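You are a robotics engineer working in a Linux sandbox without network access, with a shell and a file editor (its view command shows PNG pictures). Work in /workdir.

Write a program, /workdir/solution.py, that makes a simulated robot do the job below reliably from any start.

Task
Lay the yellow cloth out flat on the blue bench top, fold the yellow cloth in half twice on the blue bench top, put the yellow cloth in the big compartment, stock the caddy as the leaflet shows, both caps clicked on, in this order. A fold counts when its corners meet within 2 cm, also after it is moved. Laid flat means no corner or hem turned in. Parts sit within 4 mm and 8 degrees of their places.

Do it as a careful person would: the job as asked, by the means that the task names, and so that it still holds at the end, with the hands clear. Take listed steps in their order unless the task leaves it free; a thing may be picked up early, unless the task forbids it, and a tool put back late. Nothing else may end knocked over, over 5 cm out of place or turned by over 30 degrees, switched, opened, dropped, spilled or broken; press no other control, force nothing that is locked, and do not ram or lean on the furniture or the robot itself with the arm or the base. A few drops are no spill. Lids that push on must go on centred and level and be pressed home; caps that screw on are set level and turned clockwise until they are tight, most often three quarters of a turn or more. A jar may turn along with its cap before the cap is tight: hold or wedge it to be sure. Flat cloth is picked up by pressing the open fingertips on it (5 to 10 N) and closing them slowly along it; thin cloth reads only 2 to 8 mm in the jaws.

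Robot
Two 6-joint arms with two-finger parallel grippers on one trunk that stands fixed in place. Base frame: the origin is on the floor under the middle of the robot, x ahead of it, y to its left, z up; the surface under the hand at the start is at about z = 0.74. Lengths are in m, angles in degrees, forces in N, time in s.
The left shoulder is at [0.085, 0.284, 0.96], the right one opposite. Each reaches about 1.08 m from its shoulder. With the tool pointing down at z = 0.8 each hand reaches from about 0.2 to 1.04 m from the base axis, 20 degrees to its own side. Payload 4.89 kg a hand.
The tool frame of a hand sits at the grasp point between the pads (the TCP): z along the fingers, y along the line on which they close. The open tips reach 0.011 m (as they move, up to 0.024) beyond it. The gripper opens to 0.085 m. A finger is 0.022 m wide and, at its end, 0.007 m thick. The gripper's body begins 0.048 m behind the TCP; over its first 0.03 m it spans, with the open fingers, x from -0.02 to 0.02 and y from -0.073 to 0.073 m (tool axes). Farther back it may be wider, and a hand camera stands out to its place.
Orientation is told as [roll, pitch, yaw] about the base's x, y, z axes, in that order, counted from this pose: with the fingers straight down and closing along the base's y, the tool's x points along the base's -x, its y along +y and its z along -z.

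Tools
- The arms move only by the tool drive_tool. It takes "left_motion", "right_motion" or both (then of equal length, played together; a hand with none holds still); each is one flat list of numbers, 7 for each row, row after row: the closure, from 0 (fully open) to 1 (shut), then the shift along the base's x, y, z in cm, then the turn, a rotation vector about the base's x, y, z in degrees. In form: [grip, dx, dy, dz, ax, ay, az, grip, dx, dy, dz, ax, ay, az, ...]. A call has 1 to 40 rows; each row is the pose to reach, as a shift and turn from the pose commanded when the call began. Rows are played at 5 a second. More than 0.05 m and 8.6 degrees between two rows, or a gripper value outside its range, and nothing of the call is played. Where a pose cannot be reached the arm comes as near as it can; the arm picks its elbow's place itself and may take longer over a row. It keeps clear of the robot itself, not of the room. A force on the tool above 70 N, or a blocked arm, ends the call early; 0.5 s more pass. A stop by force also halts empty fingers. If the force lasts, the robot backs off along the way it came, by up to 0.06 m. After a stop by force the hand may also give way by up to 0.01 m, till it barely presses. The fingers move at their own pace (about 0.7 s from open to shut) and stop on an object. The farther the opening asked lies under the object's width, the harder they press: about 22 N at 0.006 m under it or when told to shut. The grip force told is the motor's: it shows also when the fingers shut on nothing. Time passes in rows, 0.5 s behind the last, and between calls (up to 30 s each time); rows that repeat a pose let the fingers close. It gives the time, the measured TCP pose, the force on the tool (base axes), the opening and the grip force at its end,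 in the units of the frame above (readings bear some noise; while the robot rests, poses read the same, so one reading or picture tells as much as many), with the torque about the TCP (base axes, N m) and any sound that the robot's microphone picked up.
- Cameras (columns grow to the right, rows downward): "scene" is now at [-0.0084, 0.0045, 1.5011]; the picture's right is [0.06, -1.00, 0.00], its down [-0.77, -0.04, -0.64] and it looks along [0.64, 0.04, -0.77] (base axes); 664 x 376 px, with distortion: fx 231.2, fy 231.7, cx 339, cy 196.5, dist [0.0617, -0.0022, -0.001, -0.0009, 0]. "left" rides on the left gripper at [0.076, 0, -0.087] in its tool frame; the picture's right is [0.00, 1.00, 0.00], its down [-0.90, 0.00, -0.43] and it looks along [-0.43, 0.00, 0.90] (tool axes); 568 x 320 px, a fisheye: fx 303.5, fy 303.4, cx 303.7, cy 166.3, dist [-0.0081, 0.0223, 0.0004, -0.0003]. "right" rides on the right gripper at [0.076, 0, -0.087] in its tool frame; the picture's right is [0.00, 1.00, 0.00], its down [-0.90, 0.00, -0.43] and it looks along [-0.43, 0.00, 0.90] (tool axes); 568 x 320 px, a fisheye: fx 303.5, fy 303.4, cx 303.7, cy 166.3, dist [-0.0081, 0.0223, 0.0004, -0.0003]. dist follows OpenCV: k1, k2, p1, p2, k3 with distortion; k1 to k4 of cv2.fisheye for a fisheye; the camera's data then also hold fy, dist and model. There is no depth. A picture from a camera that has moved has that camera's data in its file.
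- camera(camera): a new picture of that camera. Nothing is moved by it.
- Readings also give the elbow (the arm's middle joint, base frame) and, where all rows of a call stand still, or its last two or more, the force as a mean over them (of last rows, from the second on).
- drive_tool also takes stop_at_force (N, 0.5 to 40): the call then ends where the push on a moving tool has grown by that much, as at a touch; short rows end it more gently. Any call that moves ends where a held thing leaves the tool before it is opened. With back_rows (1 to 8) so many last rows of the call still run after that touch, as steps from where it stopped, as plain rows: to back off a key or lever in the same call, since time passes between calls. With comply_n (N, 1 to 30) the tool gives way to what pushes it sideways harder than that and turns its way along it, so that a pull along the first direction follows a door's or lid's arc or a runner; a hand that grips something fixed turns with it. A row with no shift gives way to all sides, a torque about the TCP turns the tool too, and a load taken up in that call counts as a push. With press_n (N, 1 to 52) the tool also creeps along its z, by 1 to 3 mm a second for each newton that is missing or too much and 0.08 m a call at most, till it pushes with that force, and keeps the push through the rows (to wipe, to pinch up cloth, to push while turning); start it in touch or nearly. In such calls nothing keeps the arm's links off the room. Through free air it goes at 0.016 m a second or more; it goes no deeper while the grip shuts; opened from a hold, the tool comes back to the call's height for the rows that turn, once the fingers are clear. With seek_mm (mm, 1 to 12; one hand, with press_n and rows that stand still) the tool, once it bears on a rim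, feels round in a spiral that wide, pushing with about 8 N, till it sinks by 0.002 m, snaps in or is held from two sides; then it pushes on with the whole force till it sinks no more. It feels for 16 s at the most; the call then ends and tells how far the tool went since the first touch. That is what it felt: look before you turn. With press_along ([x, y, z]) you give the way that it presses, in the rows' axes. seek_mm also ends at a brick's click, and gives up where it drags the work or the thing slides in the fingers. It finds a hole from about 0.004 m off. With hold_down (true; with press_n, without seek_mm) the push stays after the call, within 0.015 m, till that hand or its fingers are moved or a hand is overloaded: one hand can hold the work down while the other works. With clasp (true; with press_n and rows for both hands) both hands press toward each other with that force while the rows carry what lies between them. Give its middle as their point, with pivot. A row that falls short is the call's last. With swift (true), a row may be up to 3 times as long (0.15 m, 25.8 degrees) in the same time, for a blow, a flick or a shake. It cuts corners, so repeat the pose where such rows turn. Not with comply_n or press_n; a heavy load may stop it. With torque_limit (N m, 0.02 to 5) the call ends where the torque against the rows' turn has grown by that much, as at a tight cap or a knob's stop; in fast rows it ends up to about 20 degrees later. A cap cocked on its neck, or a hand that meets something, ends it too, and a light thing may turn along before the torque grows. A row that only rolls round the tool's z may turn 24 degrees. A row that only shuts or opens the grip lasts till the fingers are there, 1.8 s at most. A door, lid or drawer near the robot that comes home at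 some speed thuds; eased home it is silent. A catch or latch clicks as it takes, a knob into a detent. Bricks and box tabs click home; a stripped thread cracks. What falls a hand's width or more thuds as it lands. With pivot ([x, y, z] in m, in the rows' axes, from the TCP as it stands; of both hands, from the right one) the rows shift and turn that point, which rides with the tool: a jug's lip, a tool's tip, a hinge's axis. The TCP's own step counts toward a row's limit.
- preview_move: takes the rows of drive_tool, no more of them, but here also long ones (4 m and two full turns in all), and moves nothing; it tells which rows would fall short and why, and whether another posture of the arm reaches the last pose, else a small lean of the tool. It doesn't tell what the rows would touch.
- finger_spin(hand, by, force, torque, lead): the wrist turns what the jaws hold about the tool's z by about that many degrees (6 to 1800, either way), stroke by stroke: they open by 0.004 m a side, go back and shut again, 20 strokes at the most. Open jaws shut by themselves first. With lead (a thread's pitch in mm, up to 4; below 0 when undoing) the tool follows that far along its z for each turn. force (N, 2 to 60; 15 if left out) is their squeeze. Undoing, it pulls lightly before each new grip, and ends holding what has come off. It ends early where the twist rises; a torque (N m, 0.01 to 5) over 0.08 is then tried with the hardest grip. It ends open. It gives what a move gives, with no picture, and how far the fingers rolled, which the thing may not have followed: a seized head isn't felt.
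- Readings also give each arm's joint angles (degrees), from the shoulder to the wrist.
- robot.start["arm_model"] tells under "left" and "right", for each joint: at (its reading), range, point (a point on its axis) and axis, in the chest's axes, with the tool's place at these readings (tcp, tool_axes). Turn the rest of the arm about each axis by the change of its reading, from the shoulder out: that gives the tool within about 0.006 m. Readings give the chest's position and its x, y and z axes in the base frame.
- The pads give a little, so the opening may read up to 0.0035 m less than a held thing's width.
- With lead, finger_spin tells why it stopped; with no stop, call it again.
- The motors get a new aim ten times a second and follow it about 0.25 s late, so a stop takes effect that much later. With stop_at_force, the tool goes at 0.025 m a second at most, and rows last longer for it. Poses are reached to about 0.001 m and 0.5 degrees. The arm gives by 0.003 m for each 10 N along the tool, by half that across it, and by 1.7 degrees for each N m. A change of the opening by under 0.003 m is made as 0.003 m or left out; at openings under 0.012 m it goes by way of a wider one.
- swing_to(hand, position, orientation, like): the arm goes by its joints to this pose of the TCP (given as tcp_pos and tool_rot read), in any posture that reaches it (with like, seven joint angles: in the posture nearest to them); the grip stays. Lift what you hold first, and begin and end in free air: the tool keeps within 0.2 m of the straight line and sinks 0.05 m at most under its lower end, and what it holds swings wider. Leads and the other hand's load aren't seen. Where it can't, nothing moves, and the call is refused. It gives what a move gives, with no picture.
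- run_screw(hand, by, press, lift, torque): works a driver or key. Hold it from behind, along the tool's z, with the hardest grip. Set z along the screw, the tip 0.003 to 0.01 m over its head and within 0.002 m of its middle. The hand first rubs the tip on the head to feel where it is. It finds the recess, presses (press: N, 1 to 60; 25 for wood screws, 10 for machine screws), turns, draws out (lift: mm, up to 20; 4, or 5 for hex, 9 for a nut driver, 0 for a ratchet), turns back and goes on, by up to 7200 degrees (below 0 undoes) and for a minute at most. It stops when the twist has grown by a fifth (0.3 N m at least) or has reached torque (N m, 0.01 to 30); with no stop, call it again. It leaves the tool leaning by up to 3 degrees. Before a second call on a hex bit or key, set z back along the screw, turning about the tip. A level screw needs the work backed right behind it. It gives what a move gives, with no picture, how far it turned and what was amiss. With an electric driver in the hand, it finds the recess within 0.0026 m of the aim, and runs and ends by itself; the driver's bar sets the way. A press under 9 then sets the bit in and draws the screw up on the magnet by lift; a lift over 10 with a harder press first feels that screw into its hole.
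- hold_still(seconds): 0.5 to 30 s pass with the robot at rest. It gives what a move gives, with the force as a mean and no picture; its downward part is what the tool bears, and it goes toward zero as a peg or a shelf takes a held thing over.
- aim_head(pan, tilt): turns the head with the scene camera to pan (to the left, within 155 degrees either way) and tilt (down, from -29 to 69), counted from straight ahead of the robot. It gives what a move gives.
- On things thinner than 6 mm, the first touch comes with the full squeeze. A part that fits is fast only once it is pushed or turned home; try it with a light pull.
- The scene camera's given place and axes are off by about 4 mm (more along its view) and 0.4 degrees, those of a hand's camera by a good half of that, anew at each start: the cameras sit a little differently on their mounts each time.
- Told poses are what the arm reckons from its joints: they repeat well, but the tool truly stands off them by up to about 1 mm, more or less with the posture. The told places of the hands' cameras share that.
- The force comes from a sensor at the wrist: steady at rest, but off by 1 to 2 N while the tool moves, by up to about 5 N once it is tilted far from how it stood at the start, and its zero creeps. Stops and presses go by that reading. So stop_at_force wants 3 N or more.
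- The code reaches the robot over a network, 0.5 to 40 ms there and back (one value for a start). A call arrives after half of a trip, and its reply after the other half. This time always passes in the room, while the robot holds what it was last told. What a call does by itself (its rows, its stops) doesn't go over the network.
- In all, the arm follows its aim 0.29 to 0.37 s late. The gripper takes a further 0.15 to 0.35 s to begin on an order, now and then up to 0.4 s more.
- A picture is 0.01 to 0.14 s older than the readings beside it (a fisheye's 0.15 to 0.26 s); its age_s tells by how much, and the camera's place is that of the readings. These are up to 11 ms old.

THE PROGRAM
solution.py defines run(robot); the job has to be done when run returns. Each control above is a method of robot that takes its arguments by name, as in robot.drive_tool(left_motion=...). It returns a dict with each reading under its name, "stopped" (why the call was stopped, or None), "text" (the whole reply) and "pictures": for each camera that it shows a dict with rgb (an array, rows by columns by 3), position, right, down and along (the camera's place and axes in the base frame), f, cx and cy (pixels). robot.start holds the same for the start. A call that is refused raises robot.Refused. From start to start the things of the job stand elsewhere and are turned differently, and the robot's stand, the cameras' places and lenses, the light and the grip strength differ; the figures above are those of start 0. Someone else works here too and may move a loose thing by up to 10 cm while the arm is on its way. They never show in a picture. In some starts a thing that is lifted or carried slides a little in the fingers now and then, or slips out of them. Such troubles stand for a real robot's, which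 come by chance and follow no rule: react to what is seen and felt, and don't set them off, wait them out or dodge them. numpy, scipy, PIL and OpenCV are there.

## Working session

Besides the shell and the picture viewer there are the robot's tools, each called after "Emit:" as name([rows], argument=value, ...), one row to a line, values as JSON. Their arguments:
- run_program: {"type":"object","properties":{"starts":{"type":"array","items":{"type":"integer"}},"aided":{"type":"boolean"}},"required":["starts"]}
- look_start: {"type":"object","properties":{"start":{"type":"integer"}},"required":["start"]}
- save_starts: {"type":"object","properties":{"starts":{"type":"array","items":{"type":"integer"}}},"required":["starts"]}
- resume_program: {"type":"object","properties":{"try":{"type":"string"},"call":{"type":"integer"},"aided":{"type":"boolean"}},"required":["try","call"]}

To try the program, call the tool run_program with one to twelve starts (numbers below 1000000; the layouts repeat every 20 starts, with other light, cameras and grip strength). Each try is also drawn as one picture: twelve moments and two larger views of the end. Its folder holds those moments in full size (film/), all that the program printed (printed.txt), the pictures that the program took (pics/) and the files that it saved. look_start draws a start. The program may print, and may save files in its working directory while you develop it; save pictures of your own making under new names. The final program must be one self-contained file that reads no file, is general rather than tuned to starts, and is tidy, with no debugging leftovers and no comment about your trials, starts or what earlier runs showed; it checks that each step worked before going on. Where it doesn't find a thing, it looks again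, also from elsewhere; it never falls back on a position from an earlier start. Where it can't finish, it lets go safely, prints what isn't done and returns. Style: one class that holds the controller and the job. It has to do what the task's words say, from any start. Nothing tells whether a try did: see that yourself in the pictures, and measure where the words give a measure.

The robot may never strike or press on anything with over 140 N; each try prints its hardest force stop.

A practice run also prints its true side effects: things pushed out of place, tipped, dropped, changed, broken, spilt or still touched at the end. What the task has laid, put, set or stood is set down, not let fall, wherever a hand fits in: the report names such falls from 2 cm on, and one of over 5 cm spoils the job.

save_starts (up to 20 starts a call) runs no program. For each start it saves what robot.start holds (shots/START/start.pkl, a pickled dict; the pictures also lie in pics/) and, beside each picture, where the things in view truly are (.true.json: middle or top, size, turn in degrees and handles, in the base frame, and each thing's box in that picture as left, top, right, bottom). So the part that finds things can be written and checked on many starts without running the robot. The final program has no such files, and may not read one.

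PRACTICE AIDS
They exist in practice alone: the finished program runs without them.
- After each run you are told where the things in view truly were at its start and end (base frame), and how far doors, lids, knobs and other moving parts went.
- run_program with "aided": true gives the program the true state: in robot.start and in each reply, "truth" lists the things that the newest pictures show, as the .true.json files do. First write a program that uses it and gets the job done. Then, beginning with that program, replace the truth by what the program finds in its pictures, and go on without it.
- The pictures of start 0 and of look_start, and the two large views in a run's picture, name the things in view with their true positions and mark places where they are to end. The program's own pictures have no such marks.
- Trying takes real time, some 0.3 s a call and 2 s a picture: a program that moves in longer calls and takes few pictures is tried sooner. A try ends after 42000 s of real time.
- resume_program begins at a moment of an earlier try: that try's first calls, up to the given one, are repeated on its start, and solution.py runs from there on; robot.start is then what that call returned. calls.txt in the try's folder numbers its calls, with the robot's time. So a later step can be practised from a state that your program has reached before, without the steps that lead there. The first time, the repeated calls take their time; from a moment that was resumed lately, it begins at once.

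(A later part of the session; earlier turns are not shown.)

View /workdir/tmp/cl.png

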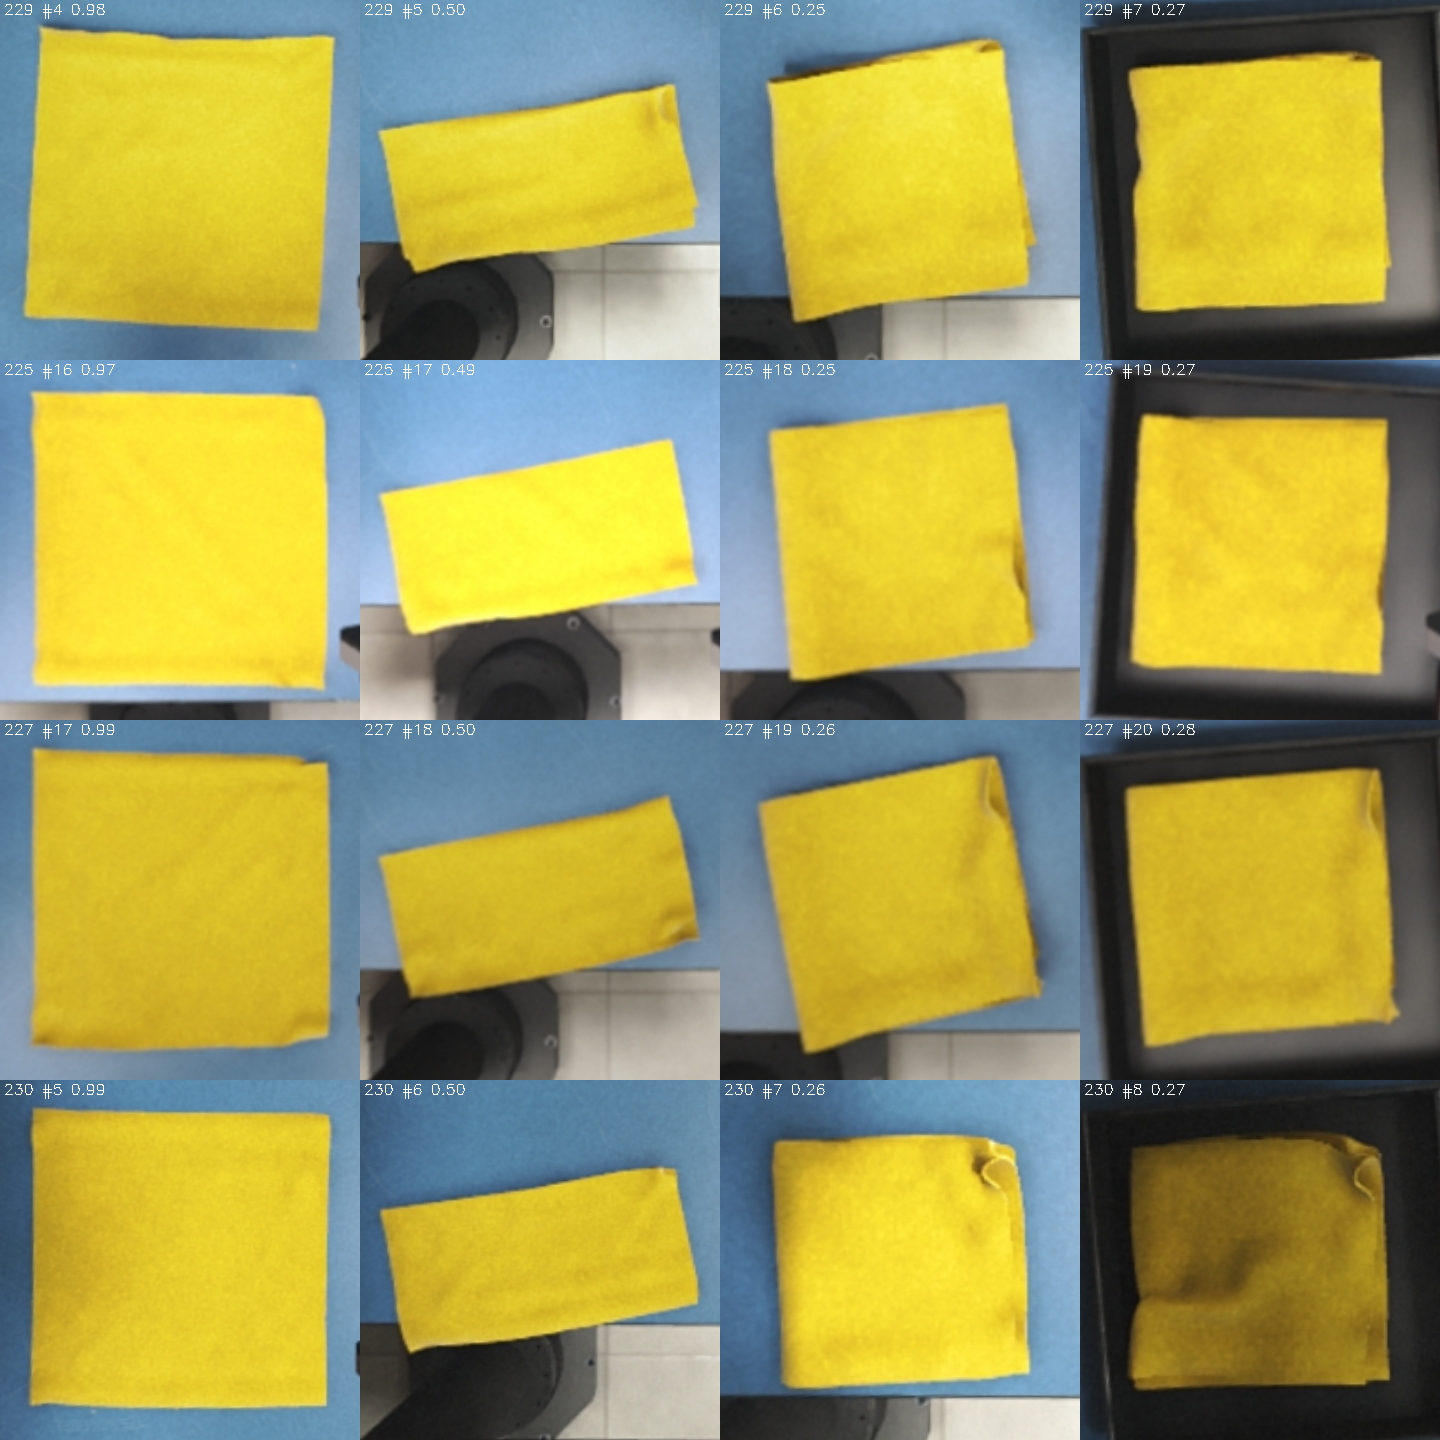

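```bash
cd /workdir && ls && wc -l src/* && cat src/50_cloth*
```

```text
__pycache__
build.sh
dev
pics
runs
shots
solution.py
src
start0
tmp
   101 src/00_head.py
   283 src/10_geom.py
   228 src/20_clothvis.py
   104 src/25_caddyvis.py
   161 src/30_parts.py
   140 src/40_motion.py
   568 src/50_cloth.py
   299 src/60_stock.py
    34 src/80_job.py
     4 src/90_main.py
  1922 total

    # ------------------------------------------------------------ looking at the cloth

    def spot_cloth(self, view):
        """The cloth's middle and breadth, roughly, in one picture."""
        mask = cloth_mask(from_above(view, self.free_grid, BENCH_Z + 0.005), self.free_grid.step)
        if mask.sum() * self.free_grid.step ** 2 < 0.003:
            return None
        points = self.free_grid.xy[mask]
        return (points.min(0) + points.max(0)) / 2, float(np.ptp(points, axis=0).max())

    def search_cloth(self):
        """Look for the cloth with the head, then with each hand."""
        self.park(*HANDS)
        found = self.spot_cloth(self.look("scene"))
        for hand, x in itertools.product(HANDS[::-1], (0.45, 0.7)):
            found = found or self.spot_cloth(self.view_from(hand, np.array([x, 0.25 * SIDE[hand]]), 0.4))
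        return found

    def view_cloth(self, aside):
        """A picture from straight above, a little to one side, with the left hand out of the way."""
        centre, breadth = self.cloth_at
        height = float(np.clip(1.6 * breadth, SURVEY_HEIGHT, 0.5))
        rot = leaned(yawed(-90), way(90), CAMERA_TILT)
        pos = xyz(centre + height * np.array([aside, -0.21]), BENCH_Z + height) - rot.apply(CAMERA_AT)
        goals = {"right": (pos, within_reach("right", pos, rot), 0.0)}
        if self.pos["left"][1] < centre[1] + 0.35:
            goals["left"] = np.array([0.45, centre[1] + 0.45, 1.05]), yawed(0), 0.0
        self.travel(goals, 0.9)
        return self.look("right")

    def survey_cloth(self):
        """The cloth as two pictures show it; looks again from elsewhere if it isn't where it was left."""
        for _ in range(4):
            self.cloth_at = self.cloth_at or self.search_cloth()
            if self.cloth_at is None:
                return None
            first, (centre, breadth) = self.view_cloth(-0.16), self.cloth_at
            self.cloth_at = self.spot_cloth(first)
            if self.cloth_at and abs(self.cloth_at[0][1] - centre[1]) + (self.cloth_at[1] - breadth) / 2 < 0.045:
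                cloth = see_cloth([first, self.view_cloth(0.16)], self.cloth_at[0])
                if cloth:
                    return cloth
        return None

    def choose_zone(self):
        """The middle of a free piece of bench, near the robot, to lay the cloth on."""
        grid = self.free_grid
        self.free = ndimage.binary_closing(self.free, iterations=3)
        for pose in self.parts.values():
            self.free &= np.linalg.norm(grid.xy - pose[0][:2], axis=-1) > 0.04
        overhung = self.free | np.roll(self.free, -round(0.03 / grid.step), 0)
        margin = ndimage.distance_transform_cdt(np.pad(overhung, 1))[1:-1, 1:-1] * grid.step - CLOTH / 2
        worth = np.minimum(margin, 0.085) - 0.25 * np.linalg.norm(grid.xy, axis=-1)
        best = np.unravel_index(np.argmax(worth), grid.shape)
        self.zone = grid.xy[best]
        self.bench_edge = grid.xy[np.flatnonzero(~self.free[:best[0], best[1]]).max(initial=0), best[1], 0] + 0.014
        self.feel_edge()
        return margin[best] > 0

    def feel_edge(self):
        """Find the bench's near edge more exactly, by touching it with the right hand's shut fingers."""
        start = np.array([self.bench_edge - 0.036, -0.16, BENCH_Z + TIP - 0.008])
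        self.travel({"right": (start + 0.02 * UP, yawed(0), 1.0)}, 0.9)
        if self.move("right", start, step=0.004, stop_at_force=4):
            self.move("right", start + [0.04, 0, 0], step=0.0013, stop_at_force=3)
            if self.reading["stopped"]:
                self.bench_edge = self.measured("right")[0][0] + 0.011
        self.follow({"right": (start,)}, {"right": (start + 0.08 * UP,)}, step=0.02)

    # ------------------------------------------------------------ handling the cloth

    def tip_of(self, hand):
        return self.pos[hand] - TIP * self.rot[hand].apply(UP)

    def has_cloth(self, hand):
        return self.grip[hand] == 1.0 and self.gap(hand) > 0.0007

    def pinch_turns(self, grasps, turn=0.0, gather=0.0):
        """For {hand: (spot, closing direction, opening)}, rotations that have both fingertips level and keep the hands
        clear, also when they have slid together by a length and after a turn."""
        obstacles, choices, middle = self.obstacles(), {}, np.mean([spot for spot, _, _ in grasps.values()], 0)
        for hand, (spot, closing, opening) in grasps.items():
            tip, choices[hand] = xyz(spot, self.floor_at(spot) + 0.004), []
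            near = obstacles[np.linalg.norm(obstacles[:, :2] - spot, axis=1) < 0.25]
            for flip, pitch in itertools.product((-90, 90), (0, -6, 6, -12, 12, -20, 20, -27, 27)):
                wanted = yawed(heading(closing) + flip) * pitched(pitch)
                pos, rot = tips_at(hand, tip, wanted)
                wrist = wrap(heading(closing) + flip - arm_heading(hand, pos))
                cost = (pitch / 25) ** 2 + math.degrees((rot * wanted.inv()).magnitude()) / 8 + abs(wrist) / 1000
                if max(abs(wrist), abs(wrist + turn)) < 150 and abs(rot.apply([0, 1, 0])[2]) < 0.04 and (
                        len(near) == 0 or hand_clearance(near, pos, rot, opening) > 0.006):
                    choices[hand].append((cost, pos + xyz(gather * unit(middle - spot), 0), rot, opening))
        best = (3.0, None)
        for chosen in itertools.product(*choices.values()):
            cost = sum(choice[0] for choice in chosen)
            if len(chosen) == 2 and cost < best[0]:
                room = min(hand_clearance(hand_points(*a[1:], 4), *b[1:]) for a, b in (chosen, chosen[::-1]))
                cost += 40 * max(0.034 - room, 0) + 3 * (room < 0.009)
            if cost < best[0]:
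                best = cost, {hand: choice[2] for hand, choice in zip(grasps, chosen)}
        return best[1]

    def pinch_pose(self, grasp, rot, up, layers, gap=None):
        """The pose of a hand over its grasp. At a side of several layers it leans, so that the outer finger
        sweeps the bench while the inner one stays where it pins them."""
        spot, outward, opening = grasp
        floor, gap = self.floor_at(spot) + up, gap or opening
        if not layers:
            return xyz(spot, floor) + TIP * rot.apply(UP), rot
        lean = leaned(yawed(0), -outward, math.degrees(math.atan2(layers * (CLOTH_THICK + 0.0003), opening)))
        pin = xyz(spot - outward * opening / 2, floor + layers * CLOTH_THICK)
        return pin + lean.apply(xyz(outward * gap / 2, 0) + tip_reach(gap) * rot.apply(UP)), lean * rot

    def closing_rows(self, hand, grasp, rot, layers, slide):
        """Rows that slide a hand from where it stands and shut it; on several layers it shuts step by step instead."""
        opening, shares = grasp[2], (0, 0, 0, 0.5, 1, 1) if slide.any() else (0, 0)
        rows = [(closure(opening), self.pos[hand] + share * slide, self.rot[hand]) for share in shares]
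        if not layers:
            return rows + [(1.0, *rows[-1][1:])] * 2
        gaps = np.linspace(opening, 0.0145, math.floor((opening - 0.0145) / 0.0032) + 1)
        asked = list(np.repeat(gaps[1:], 2)) + [0] * 4
        reached = list(np.linspace(opening, gaps[-1], 2 * len(gaps) - 1)) + [0.01, 0.006, 0.006]
        return rows + [(closure(ask), *self.pinch_pose(grasp, rot, 0, layers, gap)) for ask, gap in zip(asked, reached)]

    def pinch(self, grasps, rots, unmoved=None, gather=0.0, layers=0):
        """Press the open hands on the cloth, slide them toward each other by a length, shut them and lift them a little.

        With a survey given, the hands shut only if the cloth still lies as surveyed."""
        middle = np.mean([spot for spot, _, _ in grasps.values()], 0)
        slides = {hand: xyz(gather * unit(middle - spot), 0) for hand, (spot, _, _) in grasps.items()}
        lifts = {hand: xyz(-END_EASE * bool(layers) * outward, 0.025) for hand, (_, outward, _) in grasps.items()}

        def station(hands, up, opening=True):
            return {hand: (*self.pinch_pose(grasps[hand], rots[hand], up, layers), closure(grasps[hand][2]) if opening else None)
                    for hand in hands}

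        if not self.travel(station(grasps, 0.05), 0.9):
            return False
        empty = list(grasps)
        for attempt in range(2):
            self.follow(station(empty, 0.015), step=0.02)
            if not self.follow(station(empty, 0.0025 if layers else 0.004), step=0.005):
                break
            if unmoved and not attempt and any(has_moved(unmoved, self.look(hand), grasps[hand][0]) for hand in empty):
                break
            self.drive({hand: self.closing_rows(hand, grasps[hand], rots[hand], layers, slides[hand]) for hand in empty},
                       press_n=7 + 2 * attempt, press_along=[0, 0, -1])
            self.follow({hand: (self.tip_of(hand) + lifts[hand] + TIP * rots[hand].apply(UP), rots[hand]) for hand in empty},
                        step=0.012)
            empty = [hand for hand in grasps if not self.has_cloth(hand)]
            if not empty:
                return True
            self.follow(station(empty, 0.025))
        self.follow(station(grasps, 0.01, opening=False), step=0.012)
        self.let_go(grasps)
        return False

    def let_go(self, hands, opening=0.04):
        """Open the hands and lift them clear; cloth that is still held up is first brought down on the free bench."""
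        tips = {hand: self.tip_of(hand) for hand in hands}
        if any(self.has_cloth(hand) and (tip[2] > BENCH_Z + 0.04 or tip[0] < self.bench_edge + 0.03) for hand, tip in tips.items()):
            shift = xyz(self.zone - np.mean(list(tips.values()), 0)[:2], 0)
            self.carry(*({hand: tips_at(hand, xyz(tip + share * shift, max(tip[2], 0.9)), self.rot[hand])
                          for hand, tip in tips.items()} for share in (0, 1)))
            self.carry({hand: tips_at(hand, xyz(self.tip_of(hand), BENCH_Z + 0.015), self.rot[hand]) for hand in hands})
        self.open_and_leave(hands, opening)

    def open_and_leave(self, hands, opening, onward=(0, 0)):
        self.follow({hand: (None, None, closure(opening)) for hand in hands})
        self.follow(*({hand: tips_at(hand, self.tip_of(hand) + xyz(onward, up), self.rot[hand]) for hand in hands}
                      for up in (0.01, 0.06)), step=0.015)

    def carry(self, *stations, step=0.03):
        """Follow stations with the cloth; if a hand loses it on the way, go on with the other."""
        for station in [None] + [stations[-1]] * 2:
            if self.follow(*(stations if station is None else [station]), step=step):
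                return True
            if max(np.linalg.norm(self.force(hand)) for hand in stations[0]) > 15:
                break
        return False

    def swing_cloth(self, middle, line, height):
        """Lift the held cloth and take both hands, as one, to a middle, with the left toward a heading."""
        tips, rots = {hand: self.tip_of(hand) for hand in HANDS}, dict(self.rot)
        start = (tips["left"] + tips["right"]) / 2
        turn = wrap(line - heading(tips["left"] - tips["right"]))
        stations = []
        for share in np.linspace(0, 1, 5):
            z = min(height, start[2] + 0.13 + 1.5 * share * (height - start[2]))
            centre, rot = xyz(start + share * (xyz(middle, 0) - start), z), yawed(share * turn)
            stations.append({hand: tips_at(hand, centre + xyz(rot.apply(tips[hand] - start), 0), rot * rots[hand])
                             for hand in HANDS})
        return self.carry(*stations), {hand: yawed(turn) * rots[hand] for hand in HANDS}

    def pull_taut(self):
        """Draw the hands apart till the cloth between them is straight."""
        line = unit(self.tip_of("left") - self.tip_of("right"))
        more = line * (0.37 - dist(self.tip_of("left"), self.tip_of("right"))) / 2
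        self.follow({hand: (self.pos[hand] + SIDE[hand] * more,) for hand in HANDS}, step=0.0013, stop_at_force=3)
        tension = max((self.force("right") - self.force("left")) @ line / 2, 0)
        self.follow({hand: (self.pos[hand] - SIDE[hand] * line * (0.001 + 0.0005 * tension),) for hand in HANDS})

    def lay_down(self, stations, step):
        """Lower the hanging cloth while drawing it forward, so that it trails flat behind the hands."""
        return self.carry(stations[0]) and self.carry(*stations[1:], step=step)

    def over_edge(self, end):
        """Where the cloth waits, still over the bench, before it is drawn over the near edge to a place."""
        return np.array([self.bench_edge + 0.12, end[1]])

    def edge_stations(self, ends, rots, forward, height):
        """The way out past the bench's near edge, down, and on to the hands' ends; the edge smooths what trails over it.
        Where the left wrist would meet the right arm out there, the hands lean more and keep to the left."""
        back = np.mean([end[0] for end in ends.values()]) - self.bench_edge
        for lean, aside in ((10, 0.0), (30, 0.0), (30, 0.015), (30, 0.03), (30, 0.05), (30, 0.075)):
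            out = (back + 0.06, height, lean), (back + 0.06, 0.04, 30), (back, 0.018, 30)
            if self.can_follow(lay_stations(ends, rots, forward, out, aside - 0.008)):
                break
        onward = (max(back - 0.15, 0.015), 0.015, 0), (0, 0.013, 0)
        return lay_stations(ends, rots, forward, out, aside) + lay_stations(ends, rots, forward, onward)

    def pair_ends(self, middle, line):
        half = way(line) * dist(self.tip_of("left")[:2], self.tip_of("right")[:2]) / 2
        return {hand: middle + SIDE[hand] * half for hand in HANDS}

    # ------------------------------------------------------------ laying the cloth flat

    def point_grasp(self, cloth, corner):
        """A pinch across a pointed place, short of its tip, where both fingers find cloth."""
        closing = across(corner.inward)
        for depth in np.arange(0.016 + 0.014 * (corner.odds > 0.2), 0.045, 0.002):
            spot = corner.at + depth * corner.inward
            if read_map(cloth.grid, cloth.mask, [spot + 0.024 * closing, spot - 0.024 * closing]).min() > 0.5:
                return spot, closing, 0.045
        return corner.at + 0.028 * corner.inward, closing, 0.06

    def hem_grasp(self, cloth, corner, other, outward):
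        """A pinch across a straight piece of hem, near a corner but clear of its tip; None if there is no such piece."""
        line = unit(other - corner)
        along, out = (cloth.edge - corner) @ line, (cloth.edge - corner) @ outward
        for inset in np.arange(0.03, 0.075, 0.006):
< truncated lines 266-349 >
...DS, 0.045)
        if laid and by_hem:
            self.iron({hand: (self.tip_of(hand)[:2] + 0.008 * forward, 0.042 * forward + [0, 0.004 * SIDE[hand]])
                       for hand in HANDS}, dict(self.rot))
        self.cloth_at, self.laid_toward = (self.zone, CLOTH + 0.03), forward

    def shake_out(self, cloth, tried, doubled):
        """Lift the cloth by one place with one hand and draw it out on the free piece of bench.

        A corner's pinch would keep a doubled cloth doubled, so that is lifted by the middle of its top layer."""
        corners = sorted(cloth.corners, key=lambda corner: sum(dist(corner.at, spot) < 0.04 for spot in tried) - corner.odds)
        middle = cloth.grid.xy.reshape(-1, 2)[np.argmax(ndimage.distance_transform_edt(cloth.mask))]
        places = [(middle, (middle, way(90), TOP_LAYER))] * doubled
        for place, grasp in places + [(corner.at, self.point_grasp(cloth, corner)) for corner in corners]:
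            hand = "right" if place[1] < self.zone[1] + 0.3 else "left"
            grasps = {hand: grasp}
            rots = self.pinch_turns(grasps)
            if rots:
                break
        else:
            return
        tried.append(place)
        self.park(*(other for other in HANDS if other != hand))
        if self.pinch(grasps, rots):
            self.carry({hand: tips_at(hand, xyz(self.tip_of(hand), BENCH_Z + 0.46), rots[hand])})
            middle = self.zone + [0, 0.1 * (hand == "left")]
            self.lay_down(lay_stations({hand: middle - [0.13, 0]}, rots, way(180), LAY_BY_ONE_POINT), 0.02)
            self.let_go([hand])
            self.cloth_at, self.laid_toward = (middle + [0.05, 0], 0.4), np.zeros(2)
            tried.clear()

    def lay_flat(self):
        """Spread the cloth again and again till it lies flat, or as flat as it will; gives its survey."""
        tried, widest, stalls, shakes, finishes = [], 0.0, 0, 0, 0
        for _ in self.lays:
            cloth = self.survey_cloth()
            if cloth is None or (self.zone is None and not self.choose_zone()):
                return None
            if is_flat(cloth, min(finishes, CURLED) if finishes < 9 else DOG_EARED):
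                return cloth
            crosswise = cloth.spread < min(widest + 0.03, 0.93)
            stalls = 0 if cloth.spread > min(widest + 0.06, 0.72) else stalls + 1
            widest = max(widest, cloth.spread)
            folded = is_folded(cloth) and not shakes
            plan = self.choose_hold(cloth, tried, crosswise, finishes > 0) if stalls < 3 and not folded else None
            if plan is None:
                self.shake_out(cloth, tried, folded or shakes % 2 == 1)
                widest, stalls, shakes = 0.0, 0, shakes + 1
            elif self.pinch(*plan[:2], gather=0.0 if plan[3] else GATHER):
                self.spread_out(*plan[2:])
                finishes += cloth.spread > 0.93
                tried.clear()
            else:
                tried += [spot for spot, _, _ in plan[0].values()]
        return None

    # ------------------------------------------------------------ folding and stowing the cloth

    def overhang_spot(self):
        """Where the halved cloth's open corner is to overhang, so that the scooping hand keeps clear of the parts."""
        obstacles = self.obstacles()
        for aside in (0.11, 0.09, 0.07, 0.05):
            hem = np.array([self.bench_edge - SCOOP_TRACK, self.zone[1] + aside])
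            if arm_clearance(obstacles, "right", *hem_scoop(hem)[1]["right"][:2], FULL_OPENING) > 0.012:
                break
        return np.array([self.bench_edge - OVERHANG, hem[1]])

    def fold_once(self, cloth):
        """Lift the cloth by the middles of its left and right side, and draw it on over the bench's edge so that
        the halves lie on each other."""
        corners = corners_from(cloth, way(90))
        middles = corners[:2].mean(0), corners[2:].mean(0)
        line, forward = unit(middles[0] - middles[1]), way(STRIP_HEADING - 90)
        grasps = {hand: (middle - SIDE[hand] * 0.015 * line + 0.001 * across(line), across(line), 0.045)
                  for hand, middle in zip(HANDS, middles)}
        rots = self.pinch_turns(grasps, wrap(STRIP_HEADING - heading(line)))
        if not (rots and self.pinch(grasps, rots, cloth)):
            return
        end, height = self.overhang_spot() - CLOTH / 2 * way(STRIP_HEADING) + TRAIL * forward, CLOTH / 2 + 0.03
        lifted, rots = self.swing_cloth(self.over_edge(end), STRIP_HEADING, BENCH_Z + height)
        if lifted and all(map(self.has_cloth, HANDS)) and self.lay_down(
                self.edge_stations(self.pair_ends(end, STRIP_HEADING), rots, forward, height), 0.012):
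            self.open_and_leave(HANDS, 0.026, 0.025 * forward)
        else:
            self.let_go(HANDS)
        self.cloth_at = end - 0.06 * forward, CLOTH

    def scoop(self, hem):
        """Take both layers of an overhanging corner by their faces; tells if the right hand has them."""
        path = hem_scoop(hem)
        if not (self.travel(path[0], 0.9) and self.follow(*path[1:], step=0.005, stop_at_force=8)):
            return False
        self.follow(*hem_scoop(hem, (0.07, 0.058, 0.046, 0.035, 0.025, 0.015, 0.015, 0, 0), HEM_SCOOP[-1:]), step=0.02)
        return self.gap("right") > 1.6 * CLOTH_THICK

    def unscoop(self, hem):
        self.follow(*hem_scoop(hem, (0, 0.04, 0.04), HEM_SCOOP[-1:]), *hem_scoop(hem, (0.04,), HEM_SCOOP[:1]), step=0.01)

    def fold_again(self, cloth):
        """Take the halved cloth by both corners of its left end, and lay them on those of its right end.

        That end may be drawn along a little, so the hands look at it again before they come down."""
        far_left, near_left, near_right, far_right = corners_from(cloth, way(90))
        outward = unit(far_left + CLOTH / 2 * unit(near_left - far_left) - near_right)
        near = across(outward)
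        ends = {hand: reach_of(cloth, far_left + inset * near, outward, 0.008) for hand, inset in zip(HANDS, (0.016, 0.105))}
        goals = {hand: reach_of(cloth, start, -outward, 0.008)
                 for hand, start in zip(HANDS, (far_right + 0.016 * near, near_right - 0.024 * near))}
        open_side = reach_of(cloth, goals["right"] + 0.022 * outward, near, 0.004)
        hem = crossing(ends["right"], near, np.array([self.bench_edge - SCOOP_TRACK, 0]), way(90))
        grasps = {"left": (ends["left"] + (END_OPENING / 2 - END_BITE) * outward, outward, END_OPENING)}
        rots = {hand: yawed(heading(outward) + 90 * SIDE[hand]) for hand in HANDS}
        self.travel({"left": (xyz(far_left + [0.06, 0.2], 1.0), rots["left"])}, 1.0)
        scooped = self.scoop(hem)
        starts = {"right": self.tip_of("right")[:2]}
        upright = tips_at("right", xyz(starts["right"] - 0.016 * outward - 0.003 * near, BENCH_Z + 0.012), leaned(rots["right"], -near, 4))
        if not (scooped and self.follow({"right": upright}) and self.pinch(grasps, rots, layers=2)):
            self.park("left")
            self.unscoop(hem)
            return
        starts["left"] = self.tip_of("left")[:2] + END_EASE * outward
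        spans = {hand: (2 * starts[hand] - ends[hand] - goals[hand]) @ outward * outward + 0.002 * outward + 0.003 * near
                 for hand in HANDS}

        def arc(stations, drifts):
            for share, up, roll, lean in stations:
                turned = {"left": leaned(rots["left"], near, lean), "right": leaned(rots["right"], outward, roll)}
                yield {hand: tips_over(hand, xyz(starts[hand] - share * spans[hand] + drifts[hand], BENCH_Z + up), rot)
                       for hand, rot in turned.items()}

        carried = self.carry(*arc(FOLD_ARC[:-1], dict.fromkeys(HANDS, 0.0)), step=0.012)
        if carried:
            views = {hand: self.look(hand) for hand in HANDS}
            aside = drift_seen(views["right"], open_side, near)
            drifts = {hand: drift_seen(views[hand], goals[hand], -outward) + aside for hand in HANDS}
            carried = self.carry(*arc(FOLD_ARC[-2:], drifts), step=0.012)
        if carried:
            self.open_and_leave(HANDS, 0.024, -0.035 * outward)
        else:
            self.let_go(HANDS)
        self.cloth_at = far_right + CLOTH / 4 * (outward + near), 0.2

    def plan_scoop(self, corners, fold, facing, pinning):
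        """How far to slide the folded cloth for the near corner of its outer fold to overhang the bench's edge, and how far
        the left hand is to lean there, so that its arm keeps off the parts, the body and the right arm. None if it can't."""
        obstacles, room = self.obstacles(), (self.caddy[:2] - fold) @ across(self.far_side()) - CADDY_HALF[0] - 0.17
        for lean, aside in sorted(itertools.product((38, 31), 0.025 * np.arange(-3, 6)), key=lambda c: abs(c[1]) - 0.008 * c[0]):
            shift = np.array([min(self.bench_edge - 0.026 - corners[1][0], 0), aside])
            path = fold_scoop(np.array([self.bench_edge - SCOOP_TRACK, corners[1][1] + aside]), fold + shift, facing, lean)
            pinned = {"right": (pinning[0] + xyz(shift, 0), pinning[1])}
            fits = aside < room if aside > 0 else aside == 0 or read_map(self.free_grid, self.free, corners[3] + shift) > 0.5
            if (fits and min(arm_clearance(obstacles, "left", *station["left"][:2], 0.05) for station in path) > 0.015
                    and self.can_follow([{**station, **pinned} for station in self.route(path[0], 0.85) + path])):
                return shift, lean
        return None

    def take_by_fold(self, cloth):
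        """Take all layers of the folded cloth by their faces, at the middle of its outer fold; gives the way it faces, or None.

        The right hand presses on the cloth, slides it to the bench's edge and holds it down, while the left one scoops it.
        A stiff fold bulges up and is seen farther back; the finger slides less deep under it, so as not to drag it along."""
        corners = corners_from(cloth, way(90))
        along = unit(corners[0] - corners[1])
        facing = across(along)
        fold = reach_of(cloth, corners.mean(0), facing)
        hover, near, pinning = ((*tips_at("right", xyz(fold - 0.09 * facing + 0.02 * along, BENCH_Z + up),
                                          leaned(yawed(heading(facing)), facing, 22)), closure(0.04)) for up in (0.04, 0.009, 0.004))
        plan = self.travel({"left": PARKED["left"], "right": hover}, 0.9) and self.plan_scoop(corners, fold, facing, pinning)
        if not plan:
            return None
        shift, lean = plan
        self.follow({"right": near}, step=0.006)
        shares = [0, 0, 0, *np.linspace(0, 1, 2 + int(np.linalg.norm(shift) / 0.0037)), 1]
        self.drive({"right": [(near[2], near[0] + share * xyz(shift, 0), near[1]) for share in shares]},
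                   press_n=6, press_along=[0, 0, -1], hold_down=True)
        fold = fold + shift
        self.cloth_at = fold - CLOTH / 4 * facing, 0.2
        if self.travel({"left": lower_tip_at(xyz(fold + 0.014 * facing, BENCH_Z + 0.03), scooping(facing, lean), 0.045)}, 0.85):
            drift = drift_seen(self.look("left"), fold, facing)
            track = fold + drift + np.clip(-drift @ facing - 0.003, 0, 0.008) * facing
            corner = crossing(track, along, np.array([self.bench_edge - SCOOP_TRACK, 0]), way(90))
            bite, rot = xyz(fold + drift + [0, FOLD_SCOOP[-1][0]], BENCH_Z + FOLD_SCOOP[-1][1]), scooping(facing, lean)
            if self.follow(*fold_scoop(corner, track, facing, lean), {"left": lower_tip_at(bite, rot, 0.045)}, step=0.005):
                self.follow(*({"left": lower_tip_at(bite + 0.004 * UP, rot, gap)} for gap in (0.035, 0.025, 0.015, 0.015, 0, 0)),
                            step=0.02)
        held = self.has_cloth("left") and self.gap("left") > 1.6 * CLOTH_THICK
        if not held:
            self.follow({"left": (None, None, closure(0.045))}, {"left": (self.pos["left"] + xyz(0.04 * facing, 0.03),)}, step=0.01)
        self.move("right", self.pos["right"] + 0.05 * UP, step=0.01)
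        self.park("right")
        return facing if held else None

    def stow(self, cloth):
        """Draw the folded cloth by its outer fold over the caddy's wall into the big compartment.

        It is never hung up, for its inner layers would slide out."""
        facing, lead = self.take_by_fold(cloth), across(self.far_side())
        if facing is None:
            return
        start, wall, middle = self.tip_of("left")[:2], self.caddy[:2] - CADDY_HALF[0] * lead, placed(self.caddy, COMPARTMENT_AT)
        first, last = start - AXLE * facing, wall - (AXLE + 0.06) * lead
        track = bezier(first, first + 0.05 * facing, last - 0.06 * lead, last, count=24)
        ways = np.vstack([facing, unit(track[2:] - track[:-2]), lead])
        bend = track + AXLE * ways
        heights = np.interp((wall - bend) @ lead, (0.06, 0.14), (CADDY_RIM + 0.035, BENCH_Z + 0.02))
        tips = [*np.c_[bend, heights], xyz(wall + 0.05 * lead, CADDY_RIM + 0.03), xyz(middle + 0.018 * lead, CADDY_RIM + 0.02),
                xyz(middle + 0.042 * lead, CADDY_FLOOR + 0.022), xyz(middle + 0.056 * lead, CADDY_FLOOR + 0.01)]
        if self.carry(*({"left": tips_at("left", tip, yawed(heading(forward) - 90))}
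                        for tip, forward in itertools.zip_longest(tips, ways, fillvalue=lead)), step=0.012):
            self.open_and_leave(["left"], 0.024)
        else:
            self.let_go(["left"])
        self.cloth_at = middle, 0.2

    def is_stowed(self, cloth):
        inside = np.abs(seen_from(self.caddy, cloth.edge) - COMPARTMENT_AT).max() < COMPARTMENT_HALF + 0.024
        return inside and is_quartered(cloth, raised=0.019)

    def work_on(self, cloth, step, was_ready, is_done):
        """Do a step on the cloth, again if it left the cloth as it was; gives the survey that shows it done, or None."""
        for _ in range(4):
            step(cloth)
            cloth = self.survey_cloth()
            if cloth and is_done(cloth):
                return cloth
            if not (cloth and was_ready(cloth)):
                break
        return None

    def put_cloth_away(self):
        """Lay the cloth flat, fold it twice and stow it, from the beginning again if a step fails; gives what isn't done."""
        steps = {"folding the cloth once": (self.fold_once, lambda cloth: is_flat(cloth, DOG_EARED), is_halved),
                 "folding it again": (self.fold_again, is_halved, is_tidy),
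                 "putting it in the big compartment": (self.stow, is_quartered, self.is_stowed)}
        for _ in range(3):
            cloth = flat = self.lay_flat()
            undone = [] if flat and is_flat(flat, CURLED) else ["laying the cloth flat"]
            for name, step in steps.items():
                cloth = cloth and self.work_on(cloth, *step)
                undone += [] if cloth else [name]
            if cloth or not flat:
                break
        return undone
```

```bash
cd /workdir && sed -n 255,352p src/50_cloth.py; cat src/00_head.py
```

```text
            ends = [SimpleNamespace(at=at, odds=max(corner.odds * (dist(corner.at, at) < 0.015) for corner in cloth.corners))
                    for at in cloth.quad.corners]
            sides = [(*pair, k) for k in range(4) for pair in itertools.permutations((ends[k], ends[(k + 1) % 4]))]
        for a, b, side in sides + [(a, b, None) for a, b in itertools.permutations(cloth.corners, 2)]:
            apart, hem, line, is_side = dist(a.at, b.at), runs_along(cloth, a.at, b.at), unit(a.at - b.at), side is not None
            if apart < 0.14 or line[1] < -0.25:
                continue
            outward = across(line) * np.sign(across(line) @ (a.at - cloth.centre))
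            worth = (a.odds + 0.06 + 0.3 * is_side) * (b.odds + 0.06 + 0.3 * is_side) * (1 + 2 * hem ** 2)
            worth *= 0.15 + math.exp(-((CLOTH - apart) / 0.05) ** 2) if cloth.spread > 0.6 else min(apart, 0.24)
            worth *= (0.05 if apart > 1.05 * CLOTH else 1) * (1 + 0.3 * line[1] + 0.1 * line[0])
            held_last = hem * outward @ self.laid_toward
            worth *= 4 ** -held_last * (0.05 if held_last > 0.7 and cloth.spread > 0.93 else 1)
            worth *= 0.1 + line[0] ** 2 if crosswise else 1
            if is_side and cloth.spread > 0.93 and stubborn and cloth.quad.blunt.max() > 0.0078:
                turned = np.argmax(cloth.quad.blunt)
                worth *= 1 if (turned - side) % 4 < 2 else 60 if outward @ across(line) < 0 else 20
                worth *= 1 if (cloth.quad.corners[turned] - cloth.centre) @ line > 0 else 4
            elif is_side and cloth.spread > 0.93:
                worth *= math.exp((CLOTH - cloth.quad.sides[[side - 1, side - 3]].min()) / 0.006)
            worth *= 0.4 ** sum(dist(corner.at, spot) < 0.04 for corner in (a, b) for spot in tried)
            grasps = [self.hem_grasp(cloth, one.at, other.at, outward) for one, other in ((a, b), (b, a))]
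            true_hem = hem > 0.9 and abs(apart / CLOTH - 0.97) < 0.06 and min(a.odds, b.odds) > 0.25
            if all(grasps) and (true_hem or is_side and hem > 0.7 and 0.8 < apart / CLOTH < 1.06):
                yield worth * (10 if cloth.spread > 0.72 else 1.5), grasps, outward, True
            elif not is_side:
                yield worth, [self.point_grasp(cloth, corner) for corner in (a, b)], outward, False

    def choose_hold(self, cloth, tried, crosswise, stubborn):
        """The best hold within reach: grasps, rotations, which way to lay the cloth the same side up, and if it is a hem.

        A hold that is crosswise to the last one opens the folds which that one kept."""
        holds = sorted(self.cloth_holds(cloth, tried, crosswise, stubborn), key=lambda hold: -hold[0])
        for _, (left, right), outward, by_hem in holds[:10]:
            grasps, turn = {"left": left, "right": right}, wrap(90 - heading(left[0] - right[0]))
            on_bench = read_map(self.free_grid, self.free, [left[0], right[0]]).min() > 0.5
            rots = on_bench and self.pinch_turns(grasps, turn, 0.0 if by_hem else GATHER)
            if not rots:
                continue
            poses = {hand: self.pinch_pose(grasps[hand], rots[hand], 0, 0) for hand in HANDS}
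            slide = xyz(unit(right[0] - left[0]), 0) * (0.0 if by_hem else GATHER + 0.008)
            slid = {hand: (pos + SIDE[hand] * slide, rot) for hand, (pos, rot) in poses.items()}
            if self.can_follow(self.route(poses, 0.9) + [slid]):
                return grasps, rots, way(0 if way(heading(outward) + turn)[0] > 0 else 180), by_hem
        return None

    def iron(self, strokes, rots):
        """Press the shut fingertips lightly on the cloth and stroke it out, for {hand: (start, stroke)}."""
        self.follow(*({hand: (*tips_at(hand, xyz(start, BENCH_Z + up), rots[hand]), 1.0) for hand, (start, _) in strokes.items()}
                      for up in (0.04, 0.03, 0.004)), step=0.012)
        self.drive({hand: [(1.0, self.pos[hand] + share * xyz(stroke, 0), self.rot[hand])
                           for share in (0, 0, 0, 0, 0.25, 0.5, 0.75, 1)] for hand, (_, stroke) in strokes.items()},
                   press_n=4, press_along=[0, 0, -1])
        self.follow({hand: (self.pos[hand] + 0.06 * UP,) for hand in strokes}, step=0.02)

    def spread_out(self, forward, by_hem):
        """Hang the pinched cloth between the hands and lay it on the free piece of bench, the held side leading."""
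        path = LAY_BY_HEM if by_hem else LAY_BY_POINTS
        back, up, _ = path[0]
        end = self.zone + forward * (CLOTH / 2 - HEM_BITE)
        lifted, rots = self.swing_cloth(self.over_edge(end) if forward[0] > 0 else end - back * forward, 90, BENCH_Z + up)
        if lifted and all(map(self.has_cloth, HANDS)):
            self.pull_taut()
        ends = self.pair_ends(end, 90)
        if forward[0] < 0:
            stations = lay_stations(ends, rots, forward, path)
        elif all(map(self.has_cloth, HANDS)):
            stations = self.edge_stations(ends, rots, forward, up) + lay_stations(ends, rots, forward, path[-1:])
        else:
            stations = lay_stations(ends, rots, forward, ((end[0] - self.over_edge(end)[0], up, 0),) + path[-2:])
        laid = lifted and self.lay_down(stations, 0.02)
        self.let_go(HANDS, 0.045)
        if laid and by_hem:
            self.iron({hand: (self.tip_of(hand)[:2] + 0.008 * forward, 0.042 * forward + [0, 0.004 * SIDE[hand]])
                       for hand in HANDS}, dict(self.rot))
        self.cloth_at, self.laid_toward = (self.zone, CLOTH + 0.03), forward

    def shake_out(self, cloth, tried, doubled):
        """Lift the cloth by one place with one hand and draw it out on the free piece of bench.

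        A corner's pinch would keep a doubled cloth doubled, so that is lifted by the middle of its top layer."""
        corners = sorted(cloth.corners, key=lambda corner: sum(dist(corner.at, spot) < 0.04 for spot in tried) - corner.odds)
        middle = cloth.grid.xy.reshape(-1, 2)[np.argmax(ndimage.distance_transform_edt(cloth.mask))]
        places = [(middle, (middle, way(90), TOP_LAYER))] * doubled
        for place, grasp in places + [(corner.at, self.point_grasp(cloth, corner)) for corner in corners]:
            hand = "right" if place[1] < self.zone[1] + 0.3 else "left"
            grasps = {hand: grasp}
            rots = self.pinch_turns(grasps)
            if rots:
                break
        else:
            return
        tried.append(place)
        self.park(*(other for other in HANDS if other != hand))
        if self.pinch(grasps, rots):
            self.carry({hand: tips_at(hand, xyz(self.tip_of(hand), BENCH_Z + 0.46), rots[hand])})
            middle = self.zone + [0, 0.1 * (hand == "left")]
            self.lay_down(lay_stations({hand: middle - [0.13, 0]}, rots, way(180), LAY_BY_ONE_POINT), 0.02)
"""Lay out, fold and stow the yellow cloth, then stock the cleaning caddy."""
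import itertools
import math
from types import SimpleNamespace

import cv2
import numpy as np
from scipy import ndimage, optimize
from scipy.spatial.transform import Rotation

HANDS = ("left", "right")
SIDE = {"left": 1, "right": -1}
UP = np.array([0.0, 0.0, 1.0])
BENCH_Z = 0.74

# The robot.
ARM_BASE = {"left": np.array([0.06, 0.42, 0.96]), "right": np.array([0.06, -0.42, 0.96])}
ARM_LENGTH, WRIST_ASIDE, WRIST_LINK, WRIST_RADIUS, TOOL_LENGTH = 0.817, 0.134, 0.1, 0.05, 0.242
FULL_OPENING = 0.085
TIP = 0.024                                      # shut fingertips beyond the TCP
CAMERA_AT = np.array([-0.076, 0.0, 0.087])       # from the TCP of a hand that points down
CAMERA_TILT = 25.4
PARKED = {hand: (np.array([0.42, 0.6 * SIDE[hand], 1.05]), Rotation.identity(), 0.0) for hand in HANDS}
CALIBRATION_STANDS = {"left": ((0.18, 0), (0.15, -80), (0.15, 80), (0.32, 0)), "right": ((0.18, 60), (0.32, 0), (0.2, -20))}

# The cloth.
CLOTH, CLOTH_THICK = 0.295, 0.00105
HEM_BITE = 0.035                                 # how much cloth a pinch at a single hem takes
TOP_LAYER = 0.026                                # a pinch so narrow that it takes only the top layer
GATHER = 0.012                                   # slack that each hand makes before two pinches at pointed places
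END_OPENING, END_BITE = 0.034, 0.027             # a pinch at the end of the halved cloth, and how much it takes
END_EASE = 0.012                                 # how far that pinch gives way as it lifts, so as not to drag the cloth
STRIP_HEADING, OVERHANG = 100, 0.030             # the halved cloth lies askew, one open corner out over the bench's edge
TRAIL = 0.131                                    # how far its open side ends behind the fingertips that draw it
SCOOP_TRACK = 0.017                              # how far a lower fingertip that goes in under a corner keeps from the edge
AXLE = 0.13                                      # how far behind the fingertips the folded cloth turns when it is drawn
LAYS = 28                                        # tries at laying it flat, in all
CURLED, DOG_EARED = 4, 10                        # leeways for a cloth that is flat but for curled tips, or for a turned corner
SURVEY_HEIGHT = 0.33                             # the least height from which it is looked at

# Ways of laying the held cloth down: how far the fingertips are before their goal, how high, and how they lean back.
LAY_BY_POINTS = ((0.38, 0.32, 0), (0.38, 0.294, 0), (0.282, 0.27, 0), (0.13, 0.122, 0), (0.015, 0.015, 0), (0, 0.009, 0))
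LAY_BY_HEM = ((0.315, 0.295, 0), (0.315, 0.269, 0), (0.257, 0.245, 0), (0.119, 0.111, 0), (0.015, 0.015, 0), (0, 0.005, 0))
LAY_BY_ONE_POINT = ((0.42, 0.43, 0), (0.39, 0.38, 0), (0.18, 0.17, 0), (0, 0.009, 0))
# Ways of a lower fingertip down past an overhanging corner, in under it and up: how far it is left of the cloth's side, how high,
# and how far it swings out from the bench, to unroll a drooping tip that clings to it.
HEM_SCOOP = ((0.014, 0.04, 0), (0.014, -0.052, 0), (-0.034, -0.052, -0.002), (-0.034, -0.035, -0.002),
             (-0.028, -0.012, 0.011), (-0.031, 0.002, 0.007))
FOLD_SCOOP = ((0.012, 0.03), (0.012, -0.02), (-0.013, -0.02), (-0.013, 0.007))
# The arc of the second fold: the share of the way, the fingertips' height, how far the right hand has rolled over,
# and how far the left one leans to let the right wrist pass.
FOLD_ARC = ((0.1, 0.04, 0, 6), (0.25, 0.085, 0, 12), (0.5, 0.108, 8, 14), (0.77, 0.075, 30, 10), (0.9, 0.036, 45, 4), (1, 0.009, 50, 0))

# The caddy. Its own axes run from its middle toward the insert, and to the left of that.
CADDY_HALF, CADDY_RIM, CADDY_FLOOR = (0.16, 0.1), 0.773, 0.748
INSERT_AT, INSERT_HALF, INSERT_TOP = (0.0975, 0.0), (0.0565, 0.094), 0.77
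COMPARTMENT_AT, COMPARTMENT_HALF = (-0.059, 0.0), 0.094
HOLES = {"dust puffer": (0.128, 0.06, 0.01512), "spray bottle": (0.072, 0.06, 0.01714),
         "swab tube": (0.128, 0.0, 0.01212), "key brush": (0.072, 0.0, 0.01212), "gel pot": (0.1, -0.062, 0.02507)}
TRAY_HALF, TRAY_RIM, TRAY_FLOOR = (0.18, 0.045), 0.752, 0.744


# Colours as the logarithms of red over green, blue over green and brightness (the insert has 180): means, spreads.
COLOURS = {
    "red": ((1.25, -0.04, 5.1), (0.35, 0.15, 0.6)), "black": ((0.0, 0.0, 3.75), (0.2, 0.12, 0.35)),
    "blue": ((-0.42, 0.57, 4.9), (0.17, 0.13, 0.7)), "sky": ((-0.42, 0.22, 5.05), (0.25, 0.15, 0.45)),
    "white": ((0.0, -0.01, 5.5), (0.08, 0.08, 0.45)), "purple": ((0.42, 0.66, 4.9), (0.18, 0.2, 0.7)),
    "orange": ((0.47, -0.86, 5.5), (0.15, 0.25, 0.5)), "green": ((-0.28, -0.21, 4.25), (0.16, 0.16, 0.4)),
    "brown": ((0.13, -0.085, 4.4), (0.06, 0.06, 0.3)), "steel": ((0.0, -0.02, 4.5), (0.12, 0.1, 0.5)),
}


def round_part(profile, rims, bands, mark, grip, squeeze=6, lean=0):
    """A turned part, in mm: (height, radius) pairs, its sharp rims, where its colours end, its most telling spot,
    the height at which it is held with how far the fingers reach past that, and how they squeeze and lean."""
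    heights, radii = np.array(profile, float).T / 1000
    return SimpleNamespace(
        heights=heights, radii=radii, height=heights[-1], rims=np.array(rims) / 1000, bands=bands,
        mark=mark / 1000, colour=next(name for top, name in bands if top >= mark),
        grip=grip[0] / 1000, depth=grip[1] / 1000, width=2 * np.interp(grip[0] / 1000, heights, radii),
        squeeze=squeeze / 1000, lean=lean)


# In the leaflet's order.
PARTS = {
    "dust puffer": round_part(
        [(0, 14), (25, 14), (32, 17.7), (40, 21), (50, 22.5), (60, 21), (68, 16.7), (74, 10.5), (77, 5.5), (82, 5), (112, 2)],
        [0], [(77, "red"), (112, "black")], mark=50, grip=(50, 14), squeeze=12, lean=28),
    "spray bottle": round_part(
        [(0, 16), (70, 16), (75, 14.3), (78, 11.5), (81, 11.5), (81.1, 9), (89, 9), (89.1, 6), (100, 6)],
        [0], [(78, "sky"), (100, "white")], mark=88, grip=(54, 10)),
    "spray cap": round_part([(0, 11), (24, 11)], [0, 24], [(24, "blue")], mark=15, grip=(18, 11)),
    "swab tube": round_part([(0, 11), (70, 11), (70.1, 9.7), (79, 9.7)], [0], [(79, "white")], mark=72, grip=(52, 10)),
    "key brush": round_part(
        [(0, 10.7), (48, 10.7), (49, 10), (60, 10), (76, 13), (81, 11.5), (83, 8)],
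        [0], [(48, "green"), (59, "steel"), (83, "brown")], mark=74, grip=(42, 11)),
    "tube cap": round_part([(0, 12), (16, 12)], [0, 16], [(16, "purple")], mark=11, grip=(11, 7)),
    "gel pot": round_part(
        [(0, 24), (30, 24), (30.1, 25), (44, 25)], [0, 30.1, 44], [(30, "steel"), (44, "orange")], mark=40, grip=(36, 7)),
}
CAP_SEATS = {"spray cap": ("spray bottle", 0.081), "tube cap": ("swab tube", 0.071)}
```

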